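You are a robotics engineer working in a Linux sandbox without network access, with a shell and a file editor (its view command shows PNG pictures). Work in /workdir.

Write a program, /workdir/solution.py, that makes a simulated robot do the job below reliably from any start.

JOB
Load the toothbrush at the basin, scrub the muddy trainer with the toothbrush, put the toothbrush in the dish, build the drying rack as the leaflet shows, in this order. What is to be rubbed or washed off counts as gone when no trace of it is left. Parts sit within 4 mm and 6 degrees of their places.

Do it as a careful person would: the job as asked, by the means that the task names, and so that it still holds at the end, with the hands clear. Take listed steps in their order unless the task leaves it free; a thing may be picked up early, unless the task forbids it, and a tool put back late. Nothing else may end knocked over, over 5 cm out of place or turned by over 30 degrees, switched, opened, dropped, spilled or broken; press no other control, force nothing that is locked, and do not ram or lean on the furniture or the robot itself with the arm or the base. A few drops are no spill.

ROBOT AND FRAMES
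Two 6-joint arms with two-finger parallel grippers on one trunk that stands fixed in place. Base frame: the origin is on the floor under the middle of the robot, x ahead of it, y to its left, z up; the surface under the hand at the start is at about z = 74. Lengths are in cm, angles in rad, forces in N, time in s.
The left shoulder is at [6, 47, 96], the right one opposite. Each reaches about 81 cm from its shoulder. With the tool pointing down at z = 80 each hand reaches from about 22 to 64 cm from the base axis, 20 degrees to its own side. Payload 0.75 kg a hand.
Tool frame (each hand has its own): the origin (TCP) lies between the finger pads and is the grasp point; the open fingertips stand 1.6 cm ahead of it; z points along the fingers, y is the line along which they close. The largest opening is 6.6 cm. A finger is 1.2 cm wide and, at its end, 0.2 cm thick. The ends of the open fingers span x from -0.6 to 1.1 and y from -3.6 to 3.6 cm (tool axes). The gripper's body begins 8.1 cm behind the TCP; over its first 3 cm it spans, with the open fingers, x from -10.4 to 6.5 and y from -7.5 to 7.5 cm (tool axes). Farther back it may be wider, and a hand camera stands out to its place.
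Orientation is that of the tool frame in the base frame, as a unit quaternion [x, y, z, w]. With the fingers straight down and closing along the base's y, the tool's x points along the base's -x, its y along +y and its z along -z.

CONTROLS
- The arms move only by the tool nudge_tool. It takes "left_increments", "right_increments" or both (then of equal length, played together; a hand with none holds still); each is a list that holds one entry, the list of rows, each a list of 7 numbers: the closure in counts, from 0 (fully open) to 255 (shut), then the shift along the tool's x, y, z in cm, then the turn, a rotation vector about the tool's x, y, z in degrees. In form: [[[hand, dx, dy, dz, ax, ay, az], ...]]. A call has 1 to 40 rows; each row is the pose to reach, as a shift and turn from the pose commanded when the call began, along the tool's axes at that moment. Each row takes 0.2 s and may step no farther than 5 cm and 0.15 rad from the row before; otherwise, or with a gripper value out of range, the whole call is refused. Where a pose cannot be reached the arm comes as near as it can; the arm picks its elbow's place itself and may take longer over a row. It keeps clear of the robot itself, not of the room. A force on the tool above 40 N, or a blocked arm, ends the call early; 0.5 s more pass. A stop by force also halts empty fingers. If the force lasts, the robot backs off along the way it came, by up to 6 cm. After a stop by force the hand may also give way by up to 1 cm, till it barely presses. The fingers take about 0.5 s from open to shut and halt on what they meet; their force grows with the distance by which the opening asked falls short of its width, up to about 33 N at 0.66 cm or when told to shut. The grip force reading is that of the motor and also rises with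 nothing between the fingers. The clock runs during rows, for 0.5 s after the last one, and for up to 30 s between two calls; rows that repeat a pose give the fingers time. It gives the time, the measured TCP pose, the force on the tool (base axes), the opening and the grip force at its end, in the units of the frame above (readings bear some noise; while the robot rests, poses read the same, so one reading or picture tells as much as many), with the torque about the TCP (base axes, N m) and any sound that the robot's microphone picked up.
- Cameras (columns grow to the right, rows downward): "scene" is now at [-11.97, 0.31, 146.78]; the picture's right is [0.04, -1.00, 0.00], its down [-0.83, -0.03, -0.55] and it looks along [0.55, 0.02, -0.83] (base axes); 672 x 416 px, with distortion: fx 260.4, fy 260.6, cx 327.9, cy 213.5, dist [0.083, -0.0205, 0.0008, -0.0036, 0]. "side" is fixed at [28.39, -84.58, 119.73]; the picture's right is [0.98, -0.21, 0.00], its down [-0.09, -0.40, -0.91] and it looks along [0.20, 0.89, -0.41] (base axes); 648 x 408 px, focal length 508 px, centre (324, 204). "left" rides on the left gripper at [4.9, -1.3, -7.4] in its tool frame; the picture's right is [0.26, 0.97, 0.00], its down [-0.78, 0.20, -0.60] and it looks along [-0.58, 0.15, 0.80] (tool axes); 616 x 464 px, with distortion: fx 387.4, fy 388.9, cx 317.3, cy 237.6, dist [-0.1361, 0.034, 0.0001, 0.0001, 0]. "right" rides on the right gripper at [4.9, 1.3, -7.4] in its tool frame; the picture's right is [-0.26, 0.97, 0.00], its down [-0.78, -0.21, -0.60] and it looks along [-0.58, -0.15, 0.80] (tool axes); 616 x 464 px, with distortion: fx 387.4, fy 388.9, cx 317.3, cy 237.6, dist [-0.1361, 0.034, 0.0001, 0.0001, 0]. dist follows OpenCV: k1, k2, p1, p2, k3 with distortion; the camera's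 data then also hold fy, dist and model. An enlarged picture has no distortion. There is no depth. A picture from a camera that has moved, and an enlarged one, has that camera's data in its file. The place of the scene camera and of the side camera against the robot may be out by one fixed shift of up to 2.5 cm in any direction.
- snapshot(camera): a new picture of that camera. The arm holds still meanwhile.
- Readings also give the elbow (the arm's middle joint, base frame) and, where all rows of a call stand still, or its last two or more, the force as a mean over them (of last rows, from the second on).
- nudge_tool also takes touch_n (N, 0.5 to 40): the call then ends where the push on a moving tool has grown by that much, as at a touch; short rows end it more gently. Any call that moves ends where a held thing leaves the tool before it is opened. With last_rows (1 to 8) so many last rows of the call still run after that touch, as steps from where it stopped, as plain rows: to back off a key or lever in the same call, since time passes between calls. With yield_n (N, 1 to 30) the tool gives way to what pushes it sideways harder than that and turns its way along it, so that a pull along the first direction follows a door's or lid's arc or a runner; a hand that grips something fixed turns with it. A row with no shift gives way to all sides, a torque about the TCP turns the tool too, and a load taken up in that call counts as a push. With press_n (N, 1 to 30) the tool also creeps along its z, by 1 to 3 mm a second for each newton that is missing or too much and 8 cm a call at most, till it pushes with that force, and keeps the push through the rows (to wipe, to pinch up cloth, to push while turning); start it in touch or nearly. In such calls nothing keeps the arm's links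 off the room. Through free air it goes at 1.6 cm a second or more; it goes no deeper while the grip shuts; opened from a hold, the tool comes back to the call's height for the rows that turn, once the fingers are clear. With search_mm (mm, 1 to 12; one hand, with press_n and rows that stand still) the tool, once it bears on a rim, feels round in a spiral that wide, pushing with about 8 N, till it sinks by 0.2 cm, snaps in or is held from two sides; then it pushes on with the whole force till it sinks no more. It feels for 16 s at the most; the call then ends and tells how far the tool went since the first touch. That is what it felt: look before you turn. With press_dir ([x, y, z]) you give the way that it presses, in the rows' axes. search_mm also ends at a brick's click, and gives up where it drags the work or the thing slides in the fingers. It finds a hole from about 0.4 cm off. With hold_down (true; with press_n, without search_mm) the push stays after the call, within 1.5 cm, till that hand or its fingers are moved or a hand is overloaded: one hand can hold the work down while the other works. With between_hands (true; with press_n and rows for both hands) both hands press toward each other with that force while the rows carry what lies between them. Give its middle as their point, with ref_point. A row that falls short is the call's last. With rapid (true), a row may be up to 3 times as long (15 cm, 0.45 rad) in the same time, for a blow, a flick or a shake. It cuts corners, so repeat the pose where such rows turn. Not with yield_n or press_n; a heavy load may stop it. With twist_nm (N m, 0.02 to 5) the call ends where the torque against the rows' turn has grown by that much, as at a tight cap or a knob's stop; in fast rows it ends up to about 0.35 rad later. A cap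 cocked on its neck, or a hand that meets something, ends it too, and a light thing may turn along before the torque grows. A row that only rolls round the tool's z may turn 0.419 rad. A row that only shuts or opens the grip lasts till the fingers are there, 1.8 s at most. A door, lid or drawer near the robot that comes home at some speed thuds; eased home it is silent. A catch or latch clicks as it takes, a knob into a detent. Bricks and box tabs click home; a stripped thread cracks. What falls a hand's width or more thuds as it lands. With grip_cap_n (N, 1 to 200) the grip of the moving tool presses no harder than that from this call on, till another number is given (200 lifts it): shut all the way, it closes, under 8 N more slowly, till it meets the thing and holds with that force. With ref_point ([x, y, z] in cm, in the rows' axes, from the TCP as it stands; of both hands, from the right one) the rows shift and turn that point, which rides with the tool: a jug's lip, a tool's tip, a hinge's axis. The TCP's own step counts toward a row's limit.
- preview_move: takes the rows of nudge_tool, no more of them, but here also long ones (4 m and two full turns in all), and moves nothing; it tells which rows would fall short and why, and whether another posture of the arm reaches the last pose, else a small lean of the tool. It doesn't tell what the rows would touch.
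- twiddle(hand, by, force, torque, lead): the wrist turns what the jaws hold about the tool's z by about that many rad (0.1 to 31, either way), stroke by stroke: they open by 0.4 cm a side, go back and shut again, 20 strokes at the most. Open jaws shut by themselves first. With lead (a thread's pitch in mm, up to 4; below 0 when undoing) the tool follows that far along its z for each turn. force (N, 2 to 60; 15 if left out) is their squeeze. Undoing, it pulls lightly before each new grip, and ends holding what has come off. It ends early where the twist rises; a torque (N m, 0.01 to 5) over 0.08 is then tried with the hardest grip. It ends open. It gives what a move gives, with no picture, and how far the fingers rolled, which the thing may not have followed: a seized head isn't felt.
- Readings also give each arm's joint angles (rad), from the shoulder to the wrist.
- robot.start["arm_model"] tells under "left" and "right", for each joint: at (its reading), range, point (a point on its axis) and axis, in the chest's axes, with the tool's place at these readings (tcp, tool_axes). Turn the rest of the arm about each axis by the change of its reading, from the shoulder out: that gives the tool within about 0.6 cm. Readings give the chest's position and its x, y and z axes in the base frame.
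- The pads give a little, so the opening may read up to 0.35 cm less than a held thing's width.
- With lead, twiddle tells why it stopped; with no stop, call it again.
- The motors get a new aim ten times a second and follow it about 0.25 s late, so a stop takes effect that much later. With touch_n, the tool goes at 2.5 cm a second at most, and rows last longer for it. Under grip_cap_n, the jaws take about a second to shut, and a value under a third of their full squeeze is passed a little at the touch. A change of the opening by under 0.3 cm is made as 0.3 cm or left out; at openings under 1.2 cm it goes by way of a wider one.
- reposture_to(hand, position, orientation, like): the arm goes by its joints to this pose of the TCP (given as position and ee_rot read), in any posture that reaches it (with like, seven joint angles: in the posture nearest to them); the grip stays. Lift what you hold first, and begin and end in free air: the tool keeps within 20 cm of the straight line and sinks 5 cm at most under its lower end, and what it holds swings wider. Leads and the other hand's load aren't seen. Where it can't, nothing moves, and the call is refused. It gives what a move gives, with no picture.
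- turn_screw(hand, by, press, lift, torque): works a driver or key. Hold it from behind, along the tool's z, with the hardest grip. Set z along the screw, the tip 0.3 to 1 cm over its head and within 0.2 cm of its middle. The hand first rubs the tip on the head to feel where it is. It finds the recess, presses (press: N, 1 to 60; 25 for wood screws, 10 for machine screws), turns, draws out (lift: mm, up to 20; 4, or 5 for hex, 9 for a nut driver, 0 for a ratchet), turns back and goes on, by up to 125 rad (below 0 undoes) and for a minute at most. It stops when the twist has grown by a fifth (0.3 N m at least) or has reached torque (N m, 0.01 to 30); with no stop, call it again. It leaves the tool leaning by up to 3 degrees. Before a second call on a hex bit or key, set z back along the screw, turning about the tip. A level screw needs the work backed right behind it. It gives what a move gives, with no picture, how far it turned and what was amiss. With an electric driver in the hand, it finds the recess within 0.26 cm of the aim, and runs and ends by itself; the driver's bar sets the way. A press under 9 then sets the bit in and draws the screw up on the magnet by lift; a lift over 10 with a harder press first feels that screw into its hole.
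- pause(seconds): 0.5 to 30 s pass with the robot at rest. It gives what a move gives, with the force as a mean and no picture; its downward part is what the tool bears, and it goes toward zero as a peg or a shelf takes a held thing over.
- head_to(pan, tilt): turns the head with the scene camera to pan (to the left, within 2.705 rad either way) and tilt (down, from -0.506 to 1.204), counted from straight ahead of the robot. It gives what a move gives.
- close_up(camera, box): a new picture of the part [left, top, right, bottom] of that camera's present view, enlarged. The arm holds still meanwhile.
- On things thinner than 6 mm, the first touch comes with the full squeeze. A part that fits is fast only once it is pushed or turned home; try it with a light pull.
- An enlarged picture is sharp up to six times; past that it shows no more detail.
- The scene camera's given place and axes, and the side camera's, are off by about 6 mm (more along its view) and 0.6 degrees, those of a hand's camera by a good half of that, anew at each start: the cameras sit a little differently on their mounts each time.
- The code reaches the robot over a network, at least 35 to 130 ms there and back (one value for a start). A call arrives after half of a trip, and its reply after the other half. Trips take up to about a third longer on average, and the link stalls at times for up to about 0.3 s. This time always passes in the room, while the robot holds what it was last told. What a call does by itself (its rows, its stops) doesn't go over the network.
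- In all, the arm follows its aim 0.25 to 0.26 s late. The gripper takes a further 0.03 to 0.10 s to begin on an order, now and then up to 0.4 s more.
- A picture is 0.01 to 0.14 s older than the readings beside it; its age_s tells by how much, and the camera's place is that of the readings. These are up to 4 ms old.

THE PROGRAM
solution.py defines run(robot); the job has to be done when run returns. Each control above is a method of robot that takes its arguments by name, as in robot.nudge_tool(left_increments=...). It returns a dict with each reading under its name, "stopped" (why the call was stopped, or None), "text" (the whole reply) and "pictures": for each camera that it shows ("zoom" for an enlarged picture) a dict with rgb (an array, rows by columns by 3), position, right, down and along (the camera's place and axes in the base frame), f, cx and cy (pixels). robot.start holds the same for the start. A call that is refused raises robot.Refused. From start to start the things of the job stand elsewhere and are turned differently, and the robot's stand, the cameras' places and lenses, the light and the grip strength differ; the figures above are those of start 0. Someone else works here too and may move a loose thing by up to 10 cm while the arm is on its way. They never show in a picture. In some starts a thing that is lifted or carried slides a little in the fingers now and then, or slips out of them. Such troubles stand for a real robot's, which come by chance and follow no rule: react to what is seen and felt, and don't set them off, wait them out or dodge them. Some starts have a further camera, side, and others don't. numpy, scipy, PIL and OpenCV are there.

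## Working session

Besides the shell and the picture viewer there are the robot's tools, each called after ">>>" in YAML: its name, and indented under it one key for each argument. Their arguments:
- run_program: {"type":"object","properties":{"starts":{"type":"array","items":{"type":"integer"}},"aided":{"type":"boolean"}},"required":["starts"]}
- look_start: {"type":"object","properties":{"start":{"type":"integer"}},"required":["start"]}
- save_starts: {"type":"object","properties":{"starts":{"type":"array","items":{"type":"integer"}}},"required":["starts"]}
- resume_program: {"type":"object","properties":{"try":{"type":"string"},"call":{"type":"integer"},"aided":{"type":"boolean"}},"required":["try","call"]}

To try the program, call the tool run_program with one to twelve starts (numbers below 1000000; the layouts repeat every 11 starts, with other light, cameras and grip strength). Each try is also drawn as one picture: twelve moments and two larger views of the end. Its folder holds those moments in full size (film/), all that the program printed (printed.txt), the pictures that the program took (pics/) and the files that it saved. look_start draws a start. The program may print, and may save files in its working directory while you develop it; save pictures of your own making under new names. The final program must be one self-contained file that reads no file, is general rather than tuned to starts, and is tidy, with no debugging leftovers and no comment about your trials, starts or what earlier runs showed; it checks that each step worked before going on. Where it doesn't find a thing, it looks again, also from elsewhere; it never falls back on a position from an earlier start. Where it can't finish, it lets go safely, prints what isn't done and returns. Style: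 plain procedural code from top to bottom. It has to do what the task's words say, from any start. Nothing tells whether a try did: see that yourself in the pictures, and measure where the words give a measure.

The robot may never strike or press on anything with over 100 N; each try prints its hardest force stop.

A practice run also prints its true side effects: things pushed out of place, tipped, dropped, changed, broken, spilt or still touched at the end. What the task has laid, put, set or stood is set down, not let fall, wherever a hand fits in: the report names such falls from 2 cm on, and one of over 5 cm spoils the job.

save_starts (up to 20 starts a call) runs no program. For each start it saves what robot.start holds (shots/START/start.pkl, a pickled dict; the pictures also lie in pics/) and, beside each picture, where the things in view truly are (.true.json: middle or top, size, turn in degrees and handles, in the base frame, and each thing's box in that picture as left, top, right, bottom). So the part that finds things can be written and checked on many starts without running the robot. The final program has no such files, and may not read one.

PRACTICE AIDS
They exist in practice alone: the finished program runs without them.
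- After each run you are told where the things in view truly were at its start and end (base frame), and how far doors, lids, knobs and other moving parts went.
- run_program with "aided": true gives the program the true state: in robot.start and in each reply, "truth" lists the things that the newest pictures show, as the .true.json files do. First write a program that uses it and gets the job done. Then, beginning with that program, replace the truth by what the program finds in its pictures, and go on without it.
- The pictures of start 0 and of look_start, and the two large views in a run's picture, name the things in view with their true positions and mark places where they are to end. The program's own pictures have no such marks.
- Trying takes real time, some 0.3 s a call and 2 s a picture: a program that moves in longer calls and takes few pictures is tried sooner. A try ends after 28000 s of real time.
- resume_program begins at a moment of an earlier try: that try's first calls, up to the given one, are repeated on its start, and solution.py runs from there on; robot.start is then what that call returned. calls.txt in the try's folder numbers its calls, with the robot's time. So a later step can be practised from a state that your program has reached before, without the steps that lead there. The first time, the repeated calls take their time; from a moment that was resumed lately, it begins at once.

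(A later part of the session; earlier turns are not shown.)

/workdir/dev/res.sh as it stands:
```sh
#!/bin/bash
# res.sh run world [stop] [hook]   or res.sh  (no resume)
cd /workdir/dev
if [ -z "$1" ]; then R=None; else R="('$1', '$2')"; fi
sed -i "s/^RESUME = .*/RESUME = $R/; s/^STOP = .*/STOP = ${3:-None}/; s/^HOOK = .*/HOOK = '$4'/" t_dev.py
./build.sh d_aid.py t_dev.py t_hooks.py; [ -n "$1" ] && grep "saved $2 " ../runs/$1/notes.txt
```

```bash
cd /workdir/dev; cat p9_carry.py pa_wash.py
```

```text
# ---------------------------------------------------------------- keeping track of the things

LOOSE, FALLEN = np.r_[[0.4] * 3, [3 * DEG] * 3], np.r_[[1.5] * 3, [8 * DEG] * 3]


def spread_of(thing):
    """How a thing may differ from where it is thought to be: flat on its support, unless that is in doubt."""
    return ON_TABLE / 2 if thing['flat'] else LOOSE


def with_others(world, thing):
    return [thing] + [other for other in known(world) if other is not thing]


def measure(world, thing, spread, more=(), anew=False):
    """Fits the thing to an enlarged picture of the scene and any more views. Tells whether it is there.

    Where it is found anew, it has to fit well. A frame that stands is seen edge on, and fits less.
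    """
    things, before, views = with_others(world, thing), thing['T'], [scene_view(world, corners_of(thing)), *more]
    if anew and thing['kind'] != 'tray':
        roughly(views, things, thing, np.diag(2 * spread ** 2 + 1e-8))
    result = fit(views, things, [(thing, spread)], (6, 4, 3, 3) if thing['kind'] == 'tray' else (20, 14, 8, 5, 3, 3))
    note('measure', thing['name'], gap(before, thing['T']) * U, result['share'][0], int(result['seen'][0]), versus(world, thing, views, things))
    least = 0.7 if anew else 0.45 if thing['kind'] == 'frame' and before[2, 2] > 0.9 else 0.55
    there = result['share'][0] > least and result['seen'][0] > 250
    if not there:
        thing['T'] = before
    return there


def sightings(world, thing, view, lifts):
    """Poses in which the thing's colours are seen in the view, lying higher than usual by each of the lifts.

    Gives each with how well it fits and how far it is over what would bear it.
    """
    plan, top, found = plan_view(view, world['span']), heights(world, [thing, world.get('leaflet')], 0), []
    maps = likeness(plan)
    strike_out(plan, maps, with_others(world, thing)[1:] + world['fixtures'], True)
    highest = 0.6 * (eye(view)[2, 3] - TABLE) - corners_of(thing, thing['lying'])[:, 2].max()
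    for lift in [lift for lift in lifts if lift < highest]:
        left = {tint: plane.copy() for tint, plane in maps.items()}
        for _ in range(3):
            score, T = spot(plan, left, dict(thing, lying=raised(thing['lying'], lift)))
            if score < 0.15:
                break
            found.append((score, T, above(top, apply(T, thing['skin']))))
            strike_out(plan, left, [dict(thing, T=T)])
    return found


def surroundings(thing, reach):
    """Points over the table, up to so far from where the thing was last; from the middle if it has never been seen."""
    x, y = (45, 0) if thing['T'] is None else corners_of(thing).mean(0)[:2]
    return box(np.clip(x + np.linspace(-reach, reach, 7), 20, 80), y + np.linspace(-reach, reach, 7), [TABLE + 3])


def search(world, thing, more=()):
    """Searches for a thing that isn't where it was: lying flat, and, given more views, across other things too."""
    before, table = thing['T'], dict(insole=[-1.6], brush=[-1.3]).get(thing['kind'], [])
    views = [world['view'], scene_view(world, surroundings(thing, 22)), *more]
    for flat in (True, False)[:1 + bool(more)]:
        found = [(score, T) for view in views
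                 for score, T, over in sightings(world, thing, view, [0] + table if flat else (1.5, 5, 9, 16))
                 if (-0.9 < over < 0.6 if flat else -6 < over < 3)]
        for score, thing['T'] in sorted(found, key=lambda pair: -pair[0])[:5]:
            note('search', thing['name'], flat, score, thing['T'][:3, 3])
            if thing['kind'] == 'tray':
                seat_tray([scene_view(world, corners_of(thing))], thing)
            if measure(world, thing, ON_TABLE if flat else FALLEN, more, True):
                thing.update(flat=flat, lost=False, searches=0)
                return
    thing.update(T=before, lost=True)


def look_around(world, marks):
    """Views of these points from the hands' cameras."""
    views = []
    for arm in world['arms'].values():
        for T in lookouts(world, arm, marks, 2):
            travel(world, arm, T, 4.0)
            views.append(hand_view(world, arm))
            localise(world, arm, views[-1])
        park(world, arm)
    return views


def review(world):
    """With the arms parked, measures anew the tray and whatever looks other than before. Searches for what has gone."""
    view, things = scene_view(world), placed(world)
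    change = np.abs(cv2.GaussianBlur(view['image'] - world['view']['image'], (0, 0), 1)).max(-1) * view['valid']
    owners = paint(view, things)[0] // len(TINTS)
    world['view'] = view
    changed = [thing for number, thing in enumerate(things)
               if thing['lost'] or thing['kind'] == 'tray' or (change[owners == number] > 0.08).sum() > 8]
    for thing in sorted(changed, key=lambda thing: not thing['lost']):
        thing['lost'] = not measure(world, thing, spread_of(thing))
    for thing in changed:
        if thing['lost']:
            search(world, thing)


def at_hand(world, name):
    """The thing of that name; if it is lost, it is first searched for from elsewhere."""
    thing = world['things'][name]
    if thing['lost']:
        thing['searches'] += 1
        more = look_around(world, surroundings(thing, 12 * thing['searches']))
        thing['lost'] = thing['T'] is None or not measure(world, thing, spread_of(thing), more)
        if thing['lost']:
            search(world, thing, more)
    if thing['lost']:
        raise Mishap('the %s is not found' % name)
    return thing


# ---------------------------------------------------------------- taking and leaving

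# How far a thing may shift in the fingers (cm) and turn there (degrees), in its own axes.
IN_HAND = dict(brush=(.25, .1, .25, .5, 9, 2), rail=(.25, .25, .25, 7, .5, 7), frame=(.25, .25, .25, 7, 7, 7),
               insole=(.25, .2, .25, 4, 7, 3), trainer=(0, 0, 0, 0, 0, 0))
SQUEEZE = dict(insole=8)


def play(arm):
    """The covariance of the held thing's pose."""
    T, spread = arm['held']['T'], IN_HAND[arm['held']['kind']] * np.r_[[1] * 3, [DEG] * 3]
    A = np.kron(np.eye(2), T[:3, :3])
    A[:3, 3:] = np.cross(T[:3, :3].T, T[:3, 3] - tool(arm)[:3, 3]).T
    return A @ np.diag(spread ** 2) @ A.T


def look(world, arm, thing):
    """Fits the hand and the thing to the hand's picture and an enlarged one of the scene.

    Where that fits badly, the thing is sought more widely, and may be aslant; that has to fit clearly better.
    """
    held = thing is arm['held']
    views = [hand_view(world, arm), scene_view(world, corners_of(thing))]
    body, before, things, trials = views[0]['body'], thing['T'], with_others(world, thing), []
    pinched = held and thing['kind'] == 'trainer'
    unsure = np.hypot(doubt(arm, arm['q']), np.r_[[0.1] * 3, [0.2 * DEG] * 3])
    for wide in (False, True):
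        spread = play(arm) if held else np.diag((FALLEN / 2 if wide else spread_of(thing)) ** 2)
        if wide:
            roughly(views, things, thing, 4 * spread)
        result = fit(views, things, [(body, unsure), (thing, spread)], (20, 16, 12, 8, 5, 3, 3), things[pinched:])
        note('look', thing['name'], 'hand', gap(tool(arm), body['T']) * U, 'thing', gap(before, thing['T']) * U, result['share'][0], int(result['seen'][0]), versus(world, thing, views, things))
        share = 1 if pinched else result['share'][0] * (result['seen'][0] > 100) - 0.15 * wide
        trials.append((share, wide, thing['T'], dict(q=arm['q'], T=body['T'], cover=result['cover'][:6, :6])))
        thing['T'], body['T'] = before, tool(arm)
        if share > 0.8:
            break
    share, wide, T, seen_from = max(trials, key=lambda trial: trial[0])
    thing['lost'] = share < 0.55
    if thing['lost']:
        raise Mishap("the %s isn't seen where it should be" % thing['name'])
    arm['looks'].append(seen_from)
    calibrate(arm)
    thing['T'] = tool(arm) @ inverse(arm['grasp']) if pinched else T
    thing['flat'] &= held or not wide
    if held:
        arm['grasp'] = inverse(thing['T']) @ tool(arm)


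def pick(world, arm, thing, grasp):
    """Takes the thing and lifts it a little."""
    goal, arm['opening'], world['trying'] = thing['T'] @ grasp['G'], grasp['opening'], (thing, grasp)
    hover = corners_of(thing)[:, 2].max() + 1.5 - apply(goal, finger_points(grasp['opening']))[:, 2].min()
    travel(world, arm, within_reach(arm, backed(goal, hover)))
    look(world, arm, thing)
    if length(gap(goal, thing['T'] @ grasp['G'])[:3]) > 1.2:
        raise Mishap('the %s has been moved' % thing['name'])
    goal = raised(thing['T'] @ grasp['G'], -grasp['sink'])
    glide(world, arm, backed(goal, hover - 1))
    glide(world, arm, goal, 1.0)
    settle(world, arm, goal, 0.12)
    note('at grasp', gap(tool(arm), goal) * U)
    if length(gap(tool(arm), goal)[:3]) > 0.35:
        raise Mishap("the fingers don't get round the %s" % thing['name'])
    set_jaws(world, arm, 0, grip_cap_n=SQUEEZE.get(thing['kind'], 200))
    note('width', arm['width'], gap(tool(arm), goal) * U)
    if not 0.4 * grasp['width'] < arm['width'] < grasp['width'] + 0.5:
        set_jaws(world, arm, grasp['opening'])
        thing['lost'] = True
        raise Mishap('the fingers have missed the %s' % thing['name'])
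    arm.update(held=thing, held_width=arm['width'], grasp=inverse(thing['T']) @ tool(arm), chosen=grasp,
               source=thing['T'], target=thing['T'])
    thing.update(thing['hanging'])
    lift = 3 if thing['kind'] == 'insole' else 2
    if thing['kind'] == 'frame':
        squaring = np.cross(grasp['G'][:3, 1], np.rint(grasp['G'][:3, 1]))
        arm['grasp'] = pose(grasp['place'], turn(0.7 * squaring)) @ pose(-grasp['place']) @ arm['grasp']
        lift += 10 * length(squaring)
    glide(world, arm, raised(tool(arm), lift), 0.7, False)
    if thing['kind'] != 'trainer':
        look(world, arm, thing)


def let_go(world, arm, T):
    """Opens the fingers on the thing that rests at T, and draws them off it."""
    release(arm)['T'] = T
    set_jaws(world, arm, arm['chosen']['opening'])
    glide(world, arm, backed(tool(arm), 6), 1.0, False)


def leaving(arm, goal):
    """The tool's pose for the held thing at the goal. Out of reach, the support turns it back to how it was taken."""
    T = goal @ arm['grasp']
    as_taken = pose(T[:3, 3], (goal @ arm['chosen']['G'])[:3, :3])
    return T if ease(arm, T) > min(0.25, ease(arm, as_taken) - 0.08) else as_taken


def put(world, arm, goal, blind=False):
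    """Sets the held thing down at the goal. If it has slid in the fingers and lands early, it is pressed no further."""
    thing, arm['target'] = arm['held'], goal
    low = (corners_of(thing, goal) - corners_of(thing, leaving(arm, goal) @ inverse(arm['grasp'])))[:, 2].max()
    travel(world, arm, within_reach(arm, raised(leaving(arm, goal), 3 + low)), 2.0)
    try:
        look(world, arm, thing)
    except Mishap:
        if not blind:
            raise
    T = leaving(arm, goal)
    glide(world, arm, raised(T, 1.0), 1.0)
    if settle(world, arm, raised(T, 0.5), 0.08):
        glide(world, arm, raised(T, -0.15), 0.5, False)
        if tool(arm)[2, 3] > T[2, 3] + 0.3:
            glide(world, arm, raised(T, -0.15), 0.5, False)
    note('down', gap(thing['T'], goal) * U, low)
    let_go(world, arm, goal)


def fit_in(world, arm, goal, depth):
    """Lowers the held part into sockets or forks of that depth; where it catches, lifts it and aims anew."""
    thing, tray, arm['target'] = arm['held'], world['things']['tray'], goal
    seat = inverse(tray['T']) @ goal
    travel(world, arm, within_reach(arm, raised(goal @ arm['grasp'], depth + 2.5)), 2.0)
    for x, y in ((0, 0), (0, 0), (0, 0.15), (0, -0.15), (0.15, 0), (-0.15, 0), (0, 0.3), (0, -0.3)):
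        look(world, arm, thing)
        goal = tray['T'] @ pose([x, y, 0]) @ seat
        settle(world, arm, raised(goal @ arm['grasp'], depth + 0.4), 0.15)
        look(world, arm, thing)
        settle(world, arm, raised(goal @ arm['grasp'], depth + 0.35), 0.04)
        note('over', gap(goal, thing['T']) * U)
        glide(world, arm, raised(goal @ arm['grasp'], depth - 0.75), 0.4, False)
        look(world, arm, thing)
        sunk = (corners_of(thing) - corners_of(thing, goal))[:, 2]
        note('entered', gap(goal, thing['T']) * U, sunk.max())
        if sunk.max() < depth - 0.3:
            glide(world, arm, raised(tool(arm), -sunk.mean() - 0.2), 0.5, False)
            note('down', gap(goal, thing['T']) * U)
            let_go(world, arm, tray['T'] @ seat)
            return
        glide(world, arm, raised(tool(arm), 1.8), 0.5, False)
    raise Mishap("the %s doesn't go in" % thing['name'])


def set_down_here(world, arm):
    thing = arm['held']
    if thing:
        drop = above(heights(world, [thing]), apply(tool(arm), load_points(arm)))
        glide(world, arm, raised(tool(arm), -drop), 0.5, False)
        let_go(world, arm, thing['T'])


def park(world, arm):
    if not arm['parked']:
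        travel(world, arm, parking(arm), 4.0)
        swing_to(world, arm, joints_to(arm, parking(arm)))
        arm['parked'] = True


def withdraw(world):
    """Sets down what is held where it came from, and parks the arms."""
    for arm in world['arms'].values():
        if arm['held']:
            put(world, arm, arm['source'], True)
        park(world, arm)


# ---------------------------------------------------------------- washing

BRISTLES = np.array([7.55, 0, -0.75])
TOE = box(np.arange(5.5, 11.1, 0.1), np.arange(-3.0, 3.01, 0.1), [0])[:, :2].reshape(56, 61, 2)


def on_upper(trainer, spots):
    """The points of the trainer's upper over these spots of its own ground plan, in the base frame."""
    rows = np.array([np.interp(spots[:, 0], UPPER[:, 0], column) for column in UPPER.T]).T
    z = [np.interp(trainer['side'] * y, row[2:7], row[9:14]) for y, row in zip(spots[:, 1], rows)]
    return apply(trainer['T'], np.c_[spots, z])


def find_mud(world, trainer):
    """The spots of the trainer's toe that are browner than its cloth."""
    points = on_upper(trainer, TOE.reshape(-1, 2))
    view = scene_view(world, points)
    pixels = np.float32(project(view, points)).reshape(TOE.shape)
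    colours = cv2.GaussianBlur(cv2.remap(view['image'], pixels[..., 0], pixels[..., 1], cv2.INTER_LINEAR), (0, 0), 1.5)
    brown = (colours[..., 0] - colours[..., 2]) / (colours[..., 0] + colours[..., 2] + 1e-6)
    cap = np.linalg.norm((TOE - (8.2, 0)) / (2.0, 2.1), axis=-1) < 1
    if not sample(view['valid'], pixels[cap], False).all():
        raise Mishap("the %s's toe is hidden" % trainer['name'])
    brown -= np.percentile(brown[cap], 10)
    muddy = cap & (brown > 0.12)
    note('mud', int(muddy.sum()), brown[cap].max(), TOE[muddy].mean(0) if muddy.any() else '', mud_picture(world, colours, brown, cap))
    return TOE[muddy]


def dip_poses(world):
    """The brush with its bristles under water and its handle clear of the basin's rim, each pose with its cost."""
    brush = world['things']['toothbrush']
    top, centre = heights(world, [brush], 0.5), world['things']['basin']['T'][:3, 3] + (0, 0, 1.8)
    found = [(pose(centre + beyond * rz(yaw * DEG)[:, 0], rz(yaw * DEG) @ ry(dip * DEG) @ rx(roll * DEG)) @ pose(-BRISTLES),
              (roll / 70) ** 2 + (yaw / 200) ** 2) for beyond, dip in ((-1.5, 42), (0, 35), (1.8, 29))
             for yaw in range(-120, 121, 15) for roll in range(-48, 49, 12)]
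    return [(T, cost) for T, cost in found if above(top, apply(T, brush['skin'])) > 0.3]


def scrub_poses(world, trainer, spot):
    """The brush across the toe with its bristles a little over the spot and its handle clear, each pose with its cost."""
    brush = world['things']['toothbrush']
    point, ahead, behind = apply(inverse(trainer['T']), on_upper(trainer, spot + np.array([[0, 0], [1.2, 0], [-1.2, 0]])))
    sloping = trainer['T'] @ pose(point + (0, 0, 1), ry(np.arctan2(behind[2] - ahead[2], 2.4)))
    top, handle = heights(world, [brush], 1.5), brush['skin'][brush['skin'][:, 0] < 0.5]
    found = [(sloping @ pose(R=rz(side * (90 + more) * DEG) @ ry(2 * DEG)) @ pose(-BRISTLES),
              abs(more) / 60 + 0.1 * (side < 0)) for side in (1, -1) for more in (-15, 0, 15, 30, 45)]
    return [(T, cost) for T, cost in found if above(top, apply(T, handle)) > 1.5]


def dish_poses(world):
    """The brush in the middle of the dish."""
    return [world['things']['dish']['T'] @ pose([0, 0, 0.4], rz((yaw + more) * DEG)) @ BRUSH_LAID
            for more in (0, -6, 6) for yaw in (0, 180)]


def best_pose(world, arm, G, options, top=None):
    """Of the poses of the brush held by G, with their costs, the best for the arm: its merit and the pose."""
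    top = heights(world, [world['things']['toothbrush']]) if top is None else top
    best = (NO_WAY, None)
    for T, cost in sorted(options, key=lambda option: option[1]):
        if -cost > best[0]:
            best = max(best, (merit(arm, T @ G, 1.6, top) - cost, T), key=lambda pair: pair[0])
    return best


def reached(world, arm, options, near=None):
    """The best of these poses for the brush as it is held; if one is given, the nearer to that the better."""
    if near is not None:
        options = [(T, cost + 2 * length(gap(near, T)[3:])) for T, cost in options]
    value, T = best_pose(world, arm, arm['grasp'], options)
    if value == NO_WAY:
        raise Mishap("the toothbrush doesn't get there as it is held")
    return T


def take_brush(world, by_head, needs):
    """Takes the brush so that it reaches a pose in each of the lists, and gives the arm.

    Each list comes with the merit of doing without it. Where the brush lies badly, it is only laid elsewhere for now.
    """
    brush = world['things']['toothbrush']
    top = heights(world, [brush])
    fitting = [grasp for grasp in brush['grasps'] if (grasp['place'][0] > 4) == by_head]
    there = ranked([(arm, grasp, sum(max(best_pose(world, arm, grasp['G'], options, top)[0], least)
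                                     for options, least in needs))
                    for arm in world['arms'].values() for grasp in fitting])
    best = (*best_between(there, brush['T'], top, False), None)
    note('direct', best[0])
    if best[0] < -1.5:
        best = by_stopover(world, brush, holds(world, brush, brush['T'], top), some_of(there, 24), best)
    value, arm, grasp, stopover = best
    note('move', 'toothbrush', value)
    if value == NO_WAY:
        raise Mishap('no arm can bring the toothbrush to the %s' % ('trainer' if by_head else 'basin'))
    pick(world, arm, brush, grasp)
    if stopover is None:
        return arm
    put(world, arm, stopover)
    brush['flat'] = True
    return None


def load_brush(world):
    """Takes the brush by its handle, holds the bristles under water and lays it back."""
    brush, basin = at_hand(world, 'toothbrush'), at_hand(world, 'basin')
    arm = take_brush(world, False, [(dip_poses(world), NO_WAY)])
    if arm is None:
        return False
    T = reached(world, arm, dip_poses(world))
    travel(world, arm, within_reach(arm, raised(T @ arm['grasp'], 8)))
    look(world, arm, basin)
    look(world, arm, brush)
    goal = reached(world, arm, dip_poses(world), T) @ arm['grasp']
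    travel(world, arm, within_reach(arm, raised(goal, 8)), 1.5)
    glide(world, arm, goal, 1.0)
    take_readings(world, world['robot'].pause(seconds=2))
    look(world, arm, brush)
    world['wet'] = apply(brush['T'], BRISTLES)[2] < TABLE + WATER - 0.6
    note('under water', TABLE + WATER - apply(brush['T'], BRISTLES)[2])
    glide(world, arm, raised(tool(arm), 7), 1.0)
    take_readings(world, world['robot'].pause(seconds=1.5))
    put(world, arm, arm['source'])
    return world['wet']


def stroke(world, arm, trainer, spot, R):
    """Strokes over the spot, the tool turned as R, toward the tip of the toe: that way the trainer isn't pushed off."""
    start, end = on_upper(trainer, spot + np.array([[-1.3, 0], [1.4, 0]])) - R @ apply(inverse(arm['grasp']), BRISTLES)
    places = [start + (0, 0, 0.7), start - (0, 0, 0.35), end - (0, 0, 0.55), end + (0, 0, 0.7)] * 6
    glide(world, arm, pose(start + (0, 0, 1), R), 1.0)
    follow(world, arm, [joints_to(arm, pose(place, R)) for place in places], 1.0, False)
    glide(world, arm, pose(start + (0, 0, 6), R), 1.0, False)


def scrub(world):
    """Takes the wet brush by its head, where it can press, and scrubs till no mud is left, and then a little more."""
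    brush, trainer = at_hand(world, 'toothbrush'), at_hand(world, 'right trainer')
    if world.get('clean'):
        return True
    if not world['wet']:
        load_brush(world)
        return False
    if 'patch' not in world:
        spots = find_mud(world, trainer)
        if not len(spots):
            raise Mishap('no mud is seen on the trainer')
        world['patch'], world['finish'] = spots.mean(0), [(0.7, 0), (0, 0)]
    in_dish = [(T, 0) for T in dish_poses(world)]
    arm = take_brush(world, True, [(scrub_poses(world, trainer, world['patch']), NO_WAY), (in_dish, -1)])
    if arm is None:
        return False
    T = reached(world, arm, scrub_poses(world, trainer, world['patch']))
    over = T @ arm['grasp']
    travel(world, arm, raised(over, 5))
    for _ in range(10):
        look(world, arm, trainer)
        look(world, arm, brush)
        spots = find_mud(world, trainer)
        if not len(spots) and not world['finish']:
            world['clean'] = True
            value, T = best_pose(world, arm, arm['grasp'], in_dish)
            put(world, arm, T if value > NO_WAY else arm['source'])
            return True
        bare = apply(arm['grasp'], finger_points(arm['width']))[:, 2].min() - BRISTLES[2]
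        note('bare', bare, gap(T, brush['T'])[3:] / DEG, gap(arm['chosen']['G'], arm['grasp'])[3:] / DEG)
        if bare < 0.35 or length(gap(arm['chosen']['G'], arm['grasp'])[3:]) > 10 * DEG:
            break
        stroke(world, arm, trainer, spots.mean(0) if len(spots) else world['patch'] + world['finish'].pop(), over[:3, :3])
    else:
        world['wet'] = False
    put(world, arm, arm['source'])
    return False
```

```bash
cd /workdir/dev; cat pb_job.py; ./res.sh; python3 -c "import ast;ast.parse(open('/workdir/solution.py').read())"
```

```text
# ---------------------------------------------------------------- the job

DEPTHS = dict(frame=2.4, rail=1.3)
MIDDLES = dict(frame=(0, 0, 8.25), insole=(-4.85, 0, 0))
# The kinds of part that keep a thing from being taken out again.
COVERED_BY = dict(brush=(), trainer=('rail',), frame=('rail',), rail=('insole',), insole=())


def in_order(world):
    """The things to be placed, in the order of the task and the leaflet, each given its place on the tray."""
    things = world['things']
    frames = sorted((things['frame1'], things['frame2']), key=lambda frame: frame['T'][1, 3])
    rails = sorted((things['rail1'], things['rail2']), key=lambda rail: -rail['T'][1, 3])
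    parts = [things['right trainer'], things['left trainer'], *frames, *rails, things['left insole'], things['right insole']]
    places = ((0.12, -5.6, 0.86), (0.12, 5.6, 0.86), (0, -13.2, 0.4), (0, 13.2, 0.4), (6, 0, 16.2), (-6, 0, 16.2),
              (-0.08, 5.6, 16.8), (-0.08, -5.6, 16.8))
    for part, place in zip(parts, places):
        part['place'] = pose(place)
    return [things['toothbrush']] + parts


def goals_of(world, thing):
    """The poses that are alike at the thing's place."""
    if thing['kind'] == 'brush':
        return dish_poses(world)
    T = world['things']['tray']['T'] @ thing['place']
    return [T, T @ pose(R=rz(np.pi))] if thing['kind'] in DEPTHS else [T]


def misplaced(world, thing):
    """How far the thing is from its place, in cm; fifteen degrees count as one. The dish leaves more room."""
    marks = np.array([[0, 0, 0], MIDDLES.get(thing['kind'], (0, 0, 0))])
    return min(max(np.linalg.norm(apply(thing['T'], marks) - apply(goal, marks), axis=1).max(),
                   length(gap(thing['T'], goal)[3:]) / DEG / 15)
               for goal in goals_of(world, thing)) / (5 if thing['kind'] == 'brush' else 1)


def in_place(world, thing, within=0.4):
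    return not thing['lost'] and misplaced(world, thing) < within


def bring(world, thing):
    """Moves the thing once: to its place or to a stopover. Tells whether it was well in its place already."""
    at_hand(world, thing['name'])
    at_hand(world, 'dish' if thing['kind'] == 'brush' else 'tray')
    goals, off = goals_of(world, thing), misplaced(world, thing)
    note('==', thing['name'], 'off by', off, thing['lost'], gap(goals[0], thing['T']) * U)
    if off < (0.3 if thing['kind'] in DEPTHS else min(0.2 + 0.02 * thing['moves'], 0.34)):
        return True
    arm, grasp, T = next_move(world, thing, goals)
    note(arm['hand'], grasp['G'][:3, 3], grasp['G'][:3, 2], T[:3, 3], grasp['drift'] * U)
    final = any(T is goal for goal in goals)
    if final and thing.pop('left by', None) is grasp and off < 0.7:
        grasp['drift'] += 0.4 * gap(T, thing['T']) * (1, 1, 0, 0, 0, 1)
    thing['moves'] += 1
    pick(world, arm, thing, grasp)
    if final and thing['kind'] in DEPTHS:
        fit_in(world, arm, T, DEPTHS[thing['kind']])
    else:
        put(world, arm, moved(T, -final * grasp['drift']))
        thing['left by'] = grasp if final else None
    thing['flat'] = True
    return False


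def blame(world):
    """A grasp that has failed before and fails again is chosen less readily, and so are those like it."""
    if 'trying' in world:
        thing, tried = world.pop('trying')
        for grasp in thing['grasps']:
            step = gap(tried['G'], grasp['G'])
            if length(step[:3]) < 1.5 and length(step[3:]) < 18 * DEG:
                grasp['cost'] += 0.5 * grasp['failed']
                grasp['failed'] = True


def persist(world, step, *arguments):
    """Tries a step till it tells that it is done."""
    for _ in range(12):
        try:
            withdraw(world)
            review(world)
            world.pop('trying', None)
            if step(world, *arguments):
                return True
        except world['troubles'] as trouble:
            print('Trying again:', trouble)
            note('MISHAP', trouble, '' if isinstance(trouble, Mishap) else 'UNEXPECTED ' + __import__('traceback').format_exc())
            blame(world)
    return False


def build(world, order):
    """Places the things one by one, and puts right what has been disturbed while it can still be reached."""
    for count, thing in enumerate(order):
        if not persist(world, bring, thing) and not in_place(world, thing):
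            return
        for earlier in order[:count]:
            covered = any(other['kind'] in COVERED_BY[earlier['kind']] for other in order[:count + 1])
            if not covered and not in_place(world, earlier, 0.3):
                persist(world, bring, earlier)
        save_world(world, 'w%d' % (count + 3))


def clear_hands(world):
    """Leaves the hands empty and away from the things. What can't be taken back is set down where it is."""
    for _ in range(4):
        try:
            withdraw(world)
            return
        except world['troubles']:
            for arm in world['arms'].values():
                with contextlib.suppress(*world['troubles']):
                    set_down_here(world, arm)


def do_job(world, undone):
    """Does the steps in their order, and strikes each off the list of those undone."""
    get_ready(world)
    order = in_order(world)
    save_world(world, 'w0')
    for step in (load_brush, scrub):
        if not persist(world, step):
            return
        del undone[0]
        save_world(world, 'w%d' % (4 - len(undone)))
    build(world, order)
    undone[:] = ['placing the ' + thing['name'] for thing in order if not in_place(world, thing)]


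def run(robot):
    robot = Spy(robot)
    world = new_world(robot)
    undone = ['loading the toothbrush', 'scrubbing the trainer', 'putting the toothbrush in the dish', 'building the rack']
    try:
        do_job(world, undone)
    except world['troubles'] as trouble:
        print('Giving up:', trouble)
    finally:
        clear_hands(world)
        robot.snapshot(camera='scene'); robot.dump()
    print('Not done: ' + ', '.join(undone) if undone else 'All done.')
2166 ../solution.py
```

>>> run_program:
  starts: [78,81]
  aided: true

```text
start 78: the program ran to its end; ended at 738 s after 558 calls; force stops 0; side effects: none; picture: runs/043_start78/film.png
truly, at the start (base frame, cm): toothbrush middle [58.1, 48.1, 76.0], turned -14.0 degrees; basin middle [71.8, 30.3, 77.0], turned -158.0 degrees; muddy trainer middle [45.7, 23.5, 79.3], turned 5.0 degrees; dish top [34.8, 50.7, 74.4], turned -90.0 degrees; rack tray middle [40.0, -0.5, 75.4], turned -90.0 degrees; side frame middle [64.9, 6.9, 74.6], turned 89.0 degrees; cross rail middle [38.8, -19.5, 74.9], turned -1.0 degrees; side frame middle [66.1, -18.7, 74.6], turned 87.0 degrees; cross rail middle [41.2, -25.3, 74.9], turned 1.0 degrees; washed trainer middle [40.0, 35.5, 79.3], turned 0.0 degrees; left washed insole middle [44.9, -35.8, 75.8], turned 3.0 degrees; right washed insole middle [45.5, -47.6, 75.8], turned 3.0 degrees; dish middle [34.8, 50.7, 74.8], turned -90.0 degrees; brush rest middle [56.2, 48.6, 75.1], turned -104.0 degrees
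truly, at the end (base frame, cm): toothbrush middle [34.7, 50.8, 74.9], turned -180.0 degrees; basin middle [71.8, 30.3, 77.0], turned -158.0 degrees; muddy trainer middle [40.0, -5.8, 80.2], turned 0.0 degrees; dish top [34.8, 50.7, 74.4], turned -90.0 degrees; rack tray middle [40.0, -0.5, 75.4], turned -90.0 degrees; side frame middle [39.8, 12.7, 82.6], turned 90.0 degrees; cross rail middle [46.0, -0.4, 90.2], turned 91.0 degrees; side frame middle [40.1, -13.7, 82.6], turned -89.0 degrees; cross rail middle [34.0, -0.6, 90.2], turned 91.0 degrees; washed trainer middle [39.9, 5.0, 80.2], turned 1.0 degrees; left washed insole middle [35.0, 5.3, 91.0], turned 1.0 degrees; right washed insole middle [35.2, -6.3, 91.0], turned 1.0 degrees; dish middle [34.8, 50.7, 74.8], turned -90.0 degrees
truly, parts that move: insole ball turns from -50 (shut) to 65 (open) degrees: -0 at the start, -14.7 to 8.7 on the way, -14.3 at the end; insole ball turns from -50 (shut) to 65 (open) degrees: -0 at the start, -0 to -0 on the way, -0 at the end; insole ball turns from -50 (shut) to 65 (open) degrees: -0 at the start, -0 to 1.5 on the way, 1.5 at the end; insole toe turns from -50 (shut) to 65 (open) degrees: 0 at the start, -3.6 to 0 on the way, -3.1 at the end; insole toe turns from -50 (shut) to 65 (open) degrees: 0 at the start, 0 to 0 on the way, 0 at the end; insole toe turns from -50 (shut) to 65 (open) degrees: 0 at the start, 0 to 0 on the way, 0 at the end; insole ball turns from -50 (shut) to 65 (open) degrees: -14.6 at the start, -14.6 to -14.6 on the way, -14.6 at the end; insole ball turns from -50 (shut) to 65 (open) degrees: -0 at the start, -0 to -0 on the way, -0 at the end
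All done.

start 81: the program ran to its end; ended at 803 s after 630 calls; force stops 0; side effects: none; picture: runs/043_start81/film.png
truly, at the start (base frame, cm): toothbrush middle [59.7, 52.5, 76.0], turned -1.0 degrees; basin middle [70.9, 37.2, 77.0], turned 155.0 degrees; muddy trainer middle [32.8, 31.4, 79.3], turned 11.0 degrees; dish top [30.3, 61.6, 74.4], turned -97.0 degrees; rack tray middle [35.5, 5.3, 75.4], turned -89.0 degrees; side frame middle [62.0, 15.5, 74.6], turned 102.0 degrees; cross rail middle [42.3, -45.4, 74.9], turned 172.0 degrees; side frame middle [63.5, -7.1, 74.6], turned 85.0 degrees; cross rail middle [36.3, -14.0, 74.9], turned 0.0 degrees; washed trainer middle [33.9, 45.5, 79.3], turned -1.0 degrees; left washed insole middle [31.4, -21.7, 75.8], turned -1.0 degrees; right washed insole middle [31.2, -33.5, 75.8], turned -1.0 degrees; insole ball middle [40.4, -22.0, 75.8], turned to -0.0 degrees (shut -50.0, open 65.0); insole toe middle [45.7, -22.4, 75.8], turned to 0.0 degrees (shut -50.0, open 65.0); insole rest middle [37.8, -27.7, 74.8], turned -91.0 degrees; insole ball middle [40.3, -33.5, 75.8], turned to -0.0 degrees (shut -50.0, open 65.0)
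truly, at the end (base frame, cm): toothbrush middle [30.3, 61.5, 74.9], turned 173.0 degrees; basin middle [70.9, 37.2, 77.0], turned 155.0 degrees; muddy trainer middle [35.6, -0.1, 80.2], turned 1.0 degrees; dish top [30.3, 61.6, 74.4], turned -97.0 degrees; rack tray middle [35.5, 5.3, 75.4], turned -89.0 degrees; side frame middle [35.3, 18.5, 82.6], turned 91.0 degrees; cross rail middle [29.5, 5.1, 90.2], turned 91.0 degrees; side frame middle [35.8, -7.9, 82.6], turned -89.0 degrees; cross rail middle [41.5, 5.4, 90.2], turned -89.0 degrees; washed trainer middle [35.6, 10.9, 80.2], turned 2.0 degrees; left washed insole middle [30.7, 11.0, 91.0], turned 1.0 degrees; right washed insole middle [30.9, -0.5, 91.0], turned 1.0 degrees; dish middle [30.3, 61.6, 74.8], turned -97.0 degrees
truly, parts that move: insole ball turns from -50 (shut) to 65 (open) degrees: -0 at the start, -0 to -0 on the way, -0 at the end; insole toe turns from -50 (shut) to 65 (open) degrees: 0 at the start, -3.7 to 0.6 on the way, -3.2 at the end; insole ball turns from -50 (shut) to 65 (open) degrees: -0 at the start, -0 to -0 on the way, -0 at the end; insole ball turns from -50 (shut) to 65 (open) degrees: -0 at the start, -14.8 to 1.6 on the way, -14.7 at the end; insole toe turns from -50 (shut) to 65 (open) degrees: 0 at the start, 0 to 0 on the way, 0 at the end; insole toe turns from -50 (shut) to 65 (open) degrees: 0 at the start, 0 to 0 on the way, 0 at the end; insole ball turns from -50 (shut) to 65 (open) degrees: 0.1 at the start, 0.1 to 0.1 on the way, 0.1 at the end; insole ball turns from -50 (shut) to 65 (open) degrees: -14.6 at the start, -14.6 to -14.6 on the way, -14.6 at the end
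All done.
```

```bash
cd /workdir/dev; python3 score.py 043; grep -h "mount\|MISHAP" ../runs/043_start*/notes.txt | cut -c1-200; grep -h "measure" ../runs/043_start78/notes.txt | cut -c1-160 | head -70
```

```text
043_start78 worst 0.31 n=9 mt(-0.0 +0.3 -1) wt(-0.1 -0.1 +0) sf(-0.1 +0.0 -1) sf(-0.0 -0.0 +0) cr(+0.0 +0.0 +0) cr(-0.0 -0.0 +0) li(-0.1 +0.0 +0) ri(-0.1 +0.1 +0) brush 0.1 z74.9
043_start81 worst 0.21 n=9 mt(-0.0 +0.2 +0) wt(+0.2 -0.0 +1) sf(+0.0 +0.0 +0) sf(+0.0 -0.0 +0) cr(-0.0 -0.1 +0) cr(+0.0 -0.0 +0) li(+0.1 -0.0 +0) ri(+0.1 +0.1 +0) brush 0.1 z74.9
  28 mount [ 0.26 -0.02  0.09 -0.    0.01 -0.01] 0.91
  47 mount [-0.6   0.05 -1.31  0.    0.01  0.02] 0.62
  47 mount [-0.58  0.09 -1.4   0.    0.01  0.02] 0.62
  47 mount [-0.36 -0.24 -1.04  0.   -0.   -0.02] 0.58
  47 mount [-0.93 -0.62  0.23  0.01  0.   -0.  ] 0.94
  27 mount [-0.25 -0.35  0.14 -0.    0.01 -0.  ] 0.96
  47 mount [-0.1  -0.   -0.1   0.    0.01 -0.  ] 0.92
  52 measure tray [ 0.01  0.    0.    0.   -0.    0.01] 1.00 9177 #45
 129 measure toothbrush [ 0.25  0.1   0.    0.   -0.    0.14] 0.96 731 #84 err [ 0.77 -0.22  0.03] yaw -14.5/-14.0 tilt 0.0/180
 130 measure tray [ 0. -0.  0.  0.  0. -0.] 1.00 9177 #85
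 297 measure toothbrush [-0.04  0.12  0.    0.    0.    0.25] 0.96 862 #154 err [ 0.79  0.09 -0.05] yaw 179.2/-180.0 tilt 2.3/177
 297 measure tray [-0.   -0.   -0.    0.    0.    0.01] 1.00 9182 #155
 298 measure dish [ 0.    0.01 -0.   -0.   -0.   -0.01] 0.98 1010 #156 err [ 0.74  0.07 -0.8 ] yaw -1.0/-90.0 tilt 0.0/0
 299 measure right trainer [-0.   -0.   -0.   -0.    0.   -0.01] 0.93 1096 #157 err [ 0.44 -0.07 -0.  ] yaw 3.7/5.0 tilt 0.0/0
 300 measure tray [ 0. -0.  0.  0. -0. -0.] 1.00 9176 #159
 333 measure right trainer [ 0.16 -0.58  0.    0.   -0.   -0.15] 0.92 1172 #185 err [ 0.06 -0.08 -0.04] yaw -0.4/0.0 tilt 0.0/0
 334 measure tray [-0.    0.   -0.    0.    0.    0.01] 1.00 6140 #186
 335 measure left trainer [ 0.    0.    0.    0.   -0.   -0.02] 0.99 1063 #187 err [ 0.62 -0.04  0.  ] yaw -0.8/0.0 tilt 0.0/0
 378 measure right trainer [ 0.15  0.01  0.   -0.    0.   -0.35] 0.91 1165 #212 err [ 0.08 -0.06 -0.04] yaw -0.6/0.0 tilt 0.0/0
 379 measure tray [-0.01  0.   -0.    0.    0.   -0.01] 0.99 6142 #213
 416 measure right trainer [ 0.05  0.1   0.   -0.   -0.   -0.47] 0.92 1166 #233 err [ 0.04  0.04 -0.04] yaw -0.6/0.0 tilt 0.0/0
 416 measure tray [ 0.01  0.05 -0.    0.    0.   -0.03] 0.99 6151 #234
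 418 measure tray [ 0. -0.  0.  0.  0. -0.] 0.99 6160 #236
 459 measure left trainer [ 0.    0.22 -0.   -0.    0.    0.48] 0.94 1165 #256 err [ 0.25  0.02 -0.04] yaw 0.2/1.0 tilt 0.0/0
 459 measure tray [-0. -0.  0.  0.  0. -0.] 0.97 3098 #257
 460 measure dish [-0.   -0.    0.    0.   -0.   -0.01] 0.98 1010 #258 err [ 0.73  0.12 -0.8 ] yaw -1.0/-90.0 tilt 0.0/0
 461 measure right trainer [ 0.    0.01  0.   -0.   -0.   -0.03] 0.91 1184 #259 err [ 0.03 -0.   -0.04] yaw -0.6/0.0 tilt 0.0/0
 500 measure left trainer [-0.07 -0.06 -0.   -0.    0.    0.46] 0.94 1181 #281 err [ 0.18 -0.05 -0.04] yaw -0.0/1.0 tilt 0.0/0
 500 measure tray [ 0.02 -0.05  0.    0.   -0.    0.02] 0.97 3062 #282
 502 measure tray [-0.01  0.    0.    0.   -0.   -0.  ] 0.97 3068 #284
 560 measure frame1 [ 0.1  -0.07  0.   -0.   -0.    0.09] 0.74 1079 #321 err [-0.07 -0.07  0.05] yaw 179.8/-90.0 tilt 0.0/0
 561 measure tray [-0.   -0.   -0.    0.    0.   -0.01] 0.96 2930 #322
 562 measure right trainer [ 0.01 -0.04  0.    0.   -0.    0.02] 0.93 1171 #323 err [ 0.03 -0.09 -0.04] yaw -0.6/0.0 tilt 0.0/0
 562 measure rail1 [-0.   -0.01 -0.    0.   -0.    0.01] 0.99 908 #324 err [-0.31 -0.09  0.  ] yaw -89.3/1.0 tilt 0.0/0
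 564 measure tray [ 0.  0. -0.  0. -0.  0.] 0.94 2942 #326
 609 measure frame2 [ 0.18 -0.02  0.    0.   -0.   -0.23] 0.99 1942 #350 err [ 0.3  -0.14 -0.  ] yaw -90.2/1.0 tilt 90.0/90
 610 measure tray [-0. -0.  0.  0. -0. -0.] 0.96 2942 #351
 664 measure frame2 [ 0.05  0.    0.   -0.   -0.   -0.23] 0.85 1003 #384 err [ 0.22  0.   -0.05] yaw -0.5/90.0 tilt 0.0/0
 665 measure tray [-0.   -0.   -0.    0.   -0.    0.01] 0.95 2794 #385
 666 measure tray [-0.    0.   -0.    0.    0.   -0.01] 0.95 2794 #387
 716 measure rail2 [ 0.03  0.    0.   -0.    0.    0.09] 0.99 1331 #420 err [ 0.03 -0.13 -0.  ] yaw -0.2/91.0 tilt 0.0/9
 717 measure tray [ 0. -0. -0.  0. -0. -0.] 0.95 2794 #421
 718 measure left trainer [ 0.   -0.    0.   -0.   -0.   -0.01] 0.94 1172 #422 err [ 0.17 -0.   -0.04] yaw -0.1/1.0 tilt 0.0/0
 719 measure right trainer [ 0.   -0.    0.   -0.   -0.   -0.02] 0.92 1182 #423 err [ 0.04 -0.09 -0.04] yaw -0.6/0.0 tilt 0.0/0
 720 measure frame1 [-0.06 -0.11  0.   -0.    0.   -0.93] 0.67 993 #424 err [-0.13 -0.17  0.05] yaw 178.9/-89.0 tilt 0.0/0
 721 measure frame2 [-0.01  0.    0.   -0.   -0.   -0.06] 0.83 955 #425 err [0.31 0.01 0.05] yaw -0.6/90.0 tilt 0.0/0
 722 measure tray [-0.  0. -0.  0. -0.  0.] 0.93 2789 #427
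 770 measure rail1 [ 0.02 -0.04  0.   -0.    0.    0.18] 1.00 1330 #461 err [ 0.02 -0.01  0.  ] yaw -0.1/91.0 tilt 0.0/0
 771 measure tray [ 0. -0.  0.  0. -0. -0.] 0.93 2636 #462
 771 measure left trainer [-0.   -0.   -0.   -0.   -0.   -0.01] 0.94 1110 #463 err [ 0.17 -0.01 -0.04] yaw -0.1/1.0 tilt 0.0/0
 772 measure right trainer [-0.    0.    0.   -0.   -0.    0.01] 0.91 1101 #464 err [ 0.03 -0.08 -0.04] yaw -0.6/0.0 tilt 0.0/0
 773 measure frame1 [ 0.01  0.01 -0.   -0.    0.    0.02] 0.62 898 #465 err [-0.12 -0.17  0.05] yaw 178.9/-89.0 tilt 0.0/0
 774 measure frame2 [ 0.    0.01  0.   -0.   -0.    0.04] 0.84 886 #466 err [0.31 0.02 0.05] yaw -0.6/90.0 tilt 0.0/0
 775 measure tray [-0.    0.   -0.    0.   -0.    0.01] 0.93 2624 #468
 816 measure left insole [ 0.01  0.12  0.   -0.   -0.    0.2 ] 0.87 895 #492 err [-0.04  0.14  0.  ] yaw -0.1/1.0 tilt 0.0/1
 817 measure tray [ 0.   -0.    0.   -0.   -0.   -0.01] 0.94 2186 #493
 818 measure left trainer [-0.    0.01 -0.   -0.    0.    0.05] 0.90 896 #494 err [ 0.17  0.01 -0.04] yaw -0.0/1.0 tilt 0.0/0
 819 measure right trainer [-0.02 -0.01 -0.   -0.    0.   -0.09] 0.89 883 #495 err [ 0.02 -0.1  -0.04] yaw -0.7/0.0 tilt 0.0/0
 820 measure rail1 [ 0.   -0.    0.   -0.    0.   -0.01] 0.99 1118 #496 err [ 0.02 -0.01  0.  ] yaw -0.1/91.0 tilt 0.0/0
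 821 measure rail2 [-0. -0.  0. -0.  0. -0.] 0.99 1007 #497 err [ 0.02 -0.13 -0.  ] yaw -0.2/91.0 tilt 0.0/9
 858 measure left insole [-0.06 -0.02  0.    0.   -0.    0.12] 1.00 896 #521 err [0.04 0.09 0.  ] yaw -0.2/1.0 tilt 0.0/0
 858 measure tray [-0.  0.  0.  0. -0.  0.] 0.93 2595 #522
 859 measure left trainer [ 0.01 -0.01 -0.   -0.   -0.   -0.08] 0.89 891 #523 err [ 0.18 -0.01 -0.04] yaw -0.1/1.0 tilt 0.0/0
 860 measure right trainer [ 0.01  0.01  0.   -0.   -0.    0.1 ] 0.91 1099 #524 err [ 0.03 -0.08 -0.04] yaw -0.6/0.0 tilt 0.0/0
 861 measure rail1 [-0.    0.    0.   -0.    0.   -0.01] 0.99 1114 #525 err [ 0.01 -0.01  0.  ] yaw -0.1/91.0 tilt 0.0/0
 861 measure rail2 [-0.    0.    0.   -0.    0.   -0.01] 0.99 995 #526 err [ 0.02 -0.13 -0.  ] yaw -0.2/91.0 tilt 0.0/9
 862 measure tray [ 0.  0.  0.  0. -0. -0.] 0.93 2577 #528
 887 measure right insole [ 0.01  0.06  0.   -0.    0.    0.14] 0.99 903 #552 err [-0.15 -0.03  0.  ] yaw -0.1/1.0 tilt 0.0/0
 888 measure tray [ 0. -0.  0.  0. -0. -0.] 0.95 2460 #553
 889 measure left trainer [-0.   -0.   -0.   -0.   -0.   -0.03] 0.87 902 #554 err [ 0.17 -0.01 -0.04] yaw -0.1/1.0 tilt 0.0/0
 889 measure right trainer [ 0.    0.01  0.   -0.   -0.    0.07] 0.90 815 #555 err [ 0.03 -0.07 -0.04] yaw -0.5/0.0 tilt 0.0/0
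 892 measure rail1 [ 0.   -0.    0.   -0.    0.   -0.02] 0.97 907 #556 err [0.01 0.09 0.  ] yaw -0.1/91.0 tilt 0.0/0
 892 measure rail2 [ 0.  0.  0. -0.  0.  0.] 0.96 676 #557 err [ 0.02 -0.13 -0.  ] yaw -0.2/91.0 tilt 0.0/9
```

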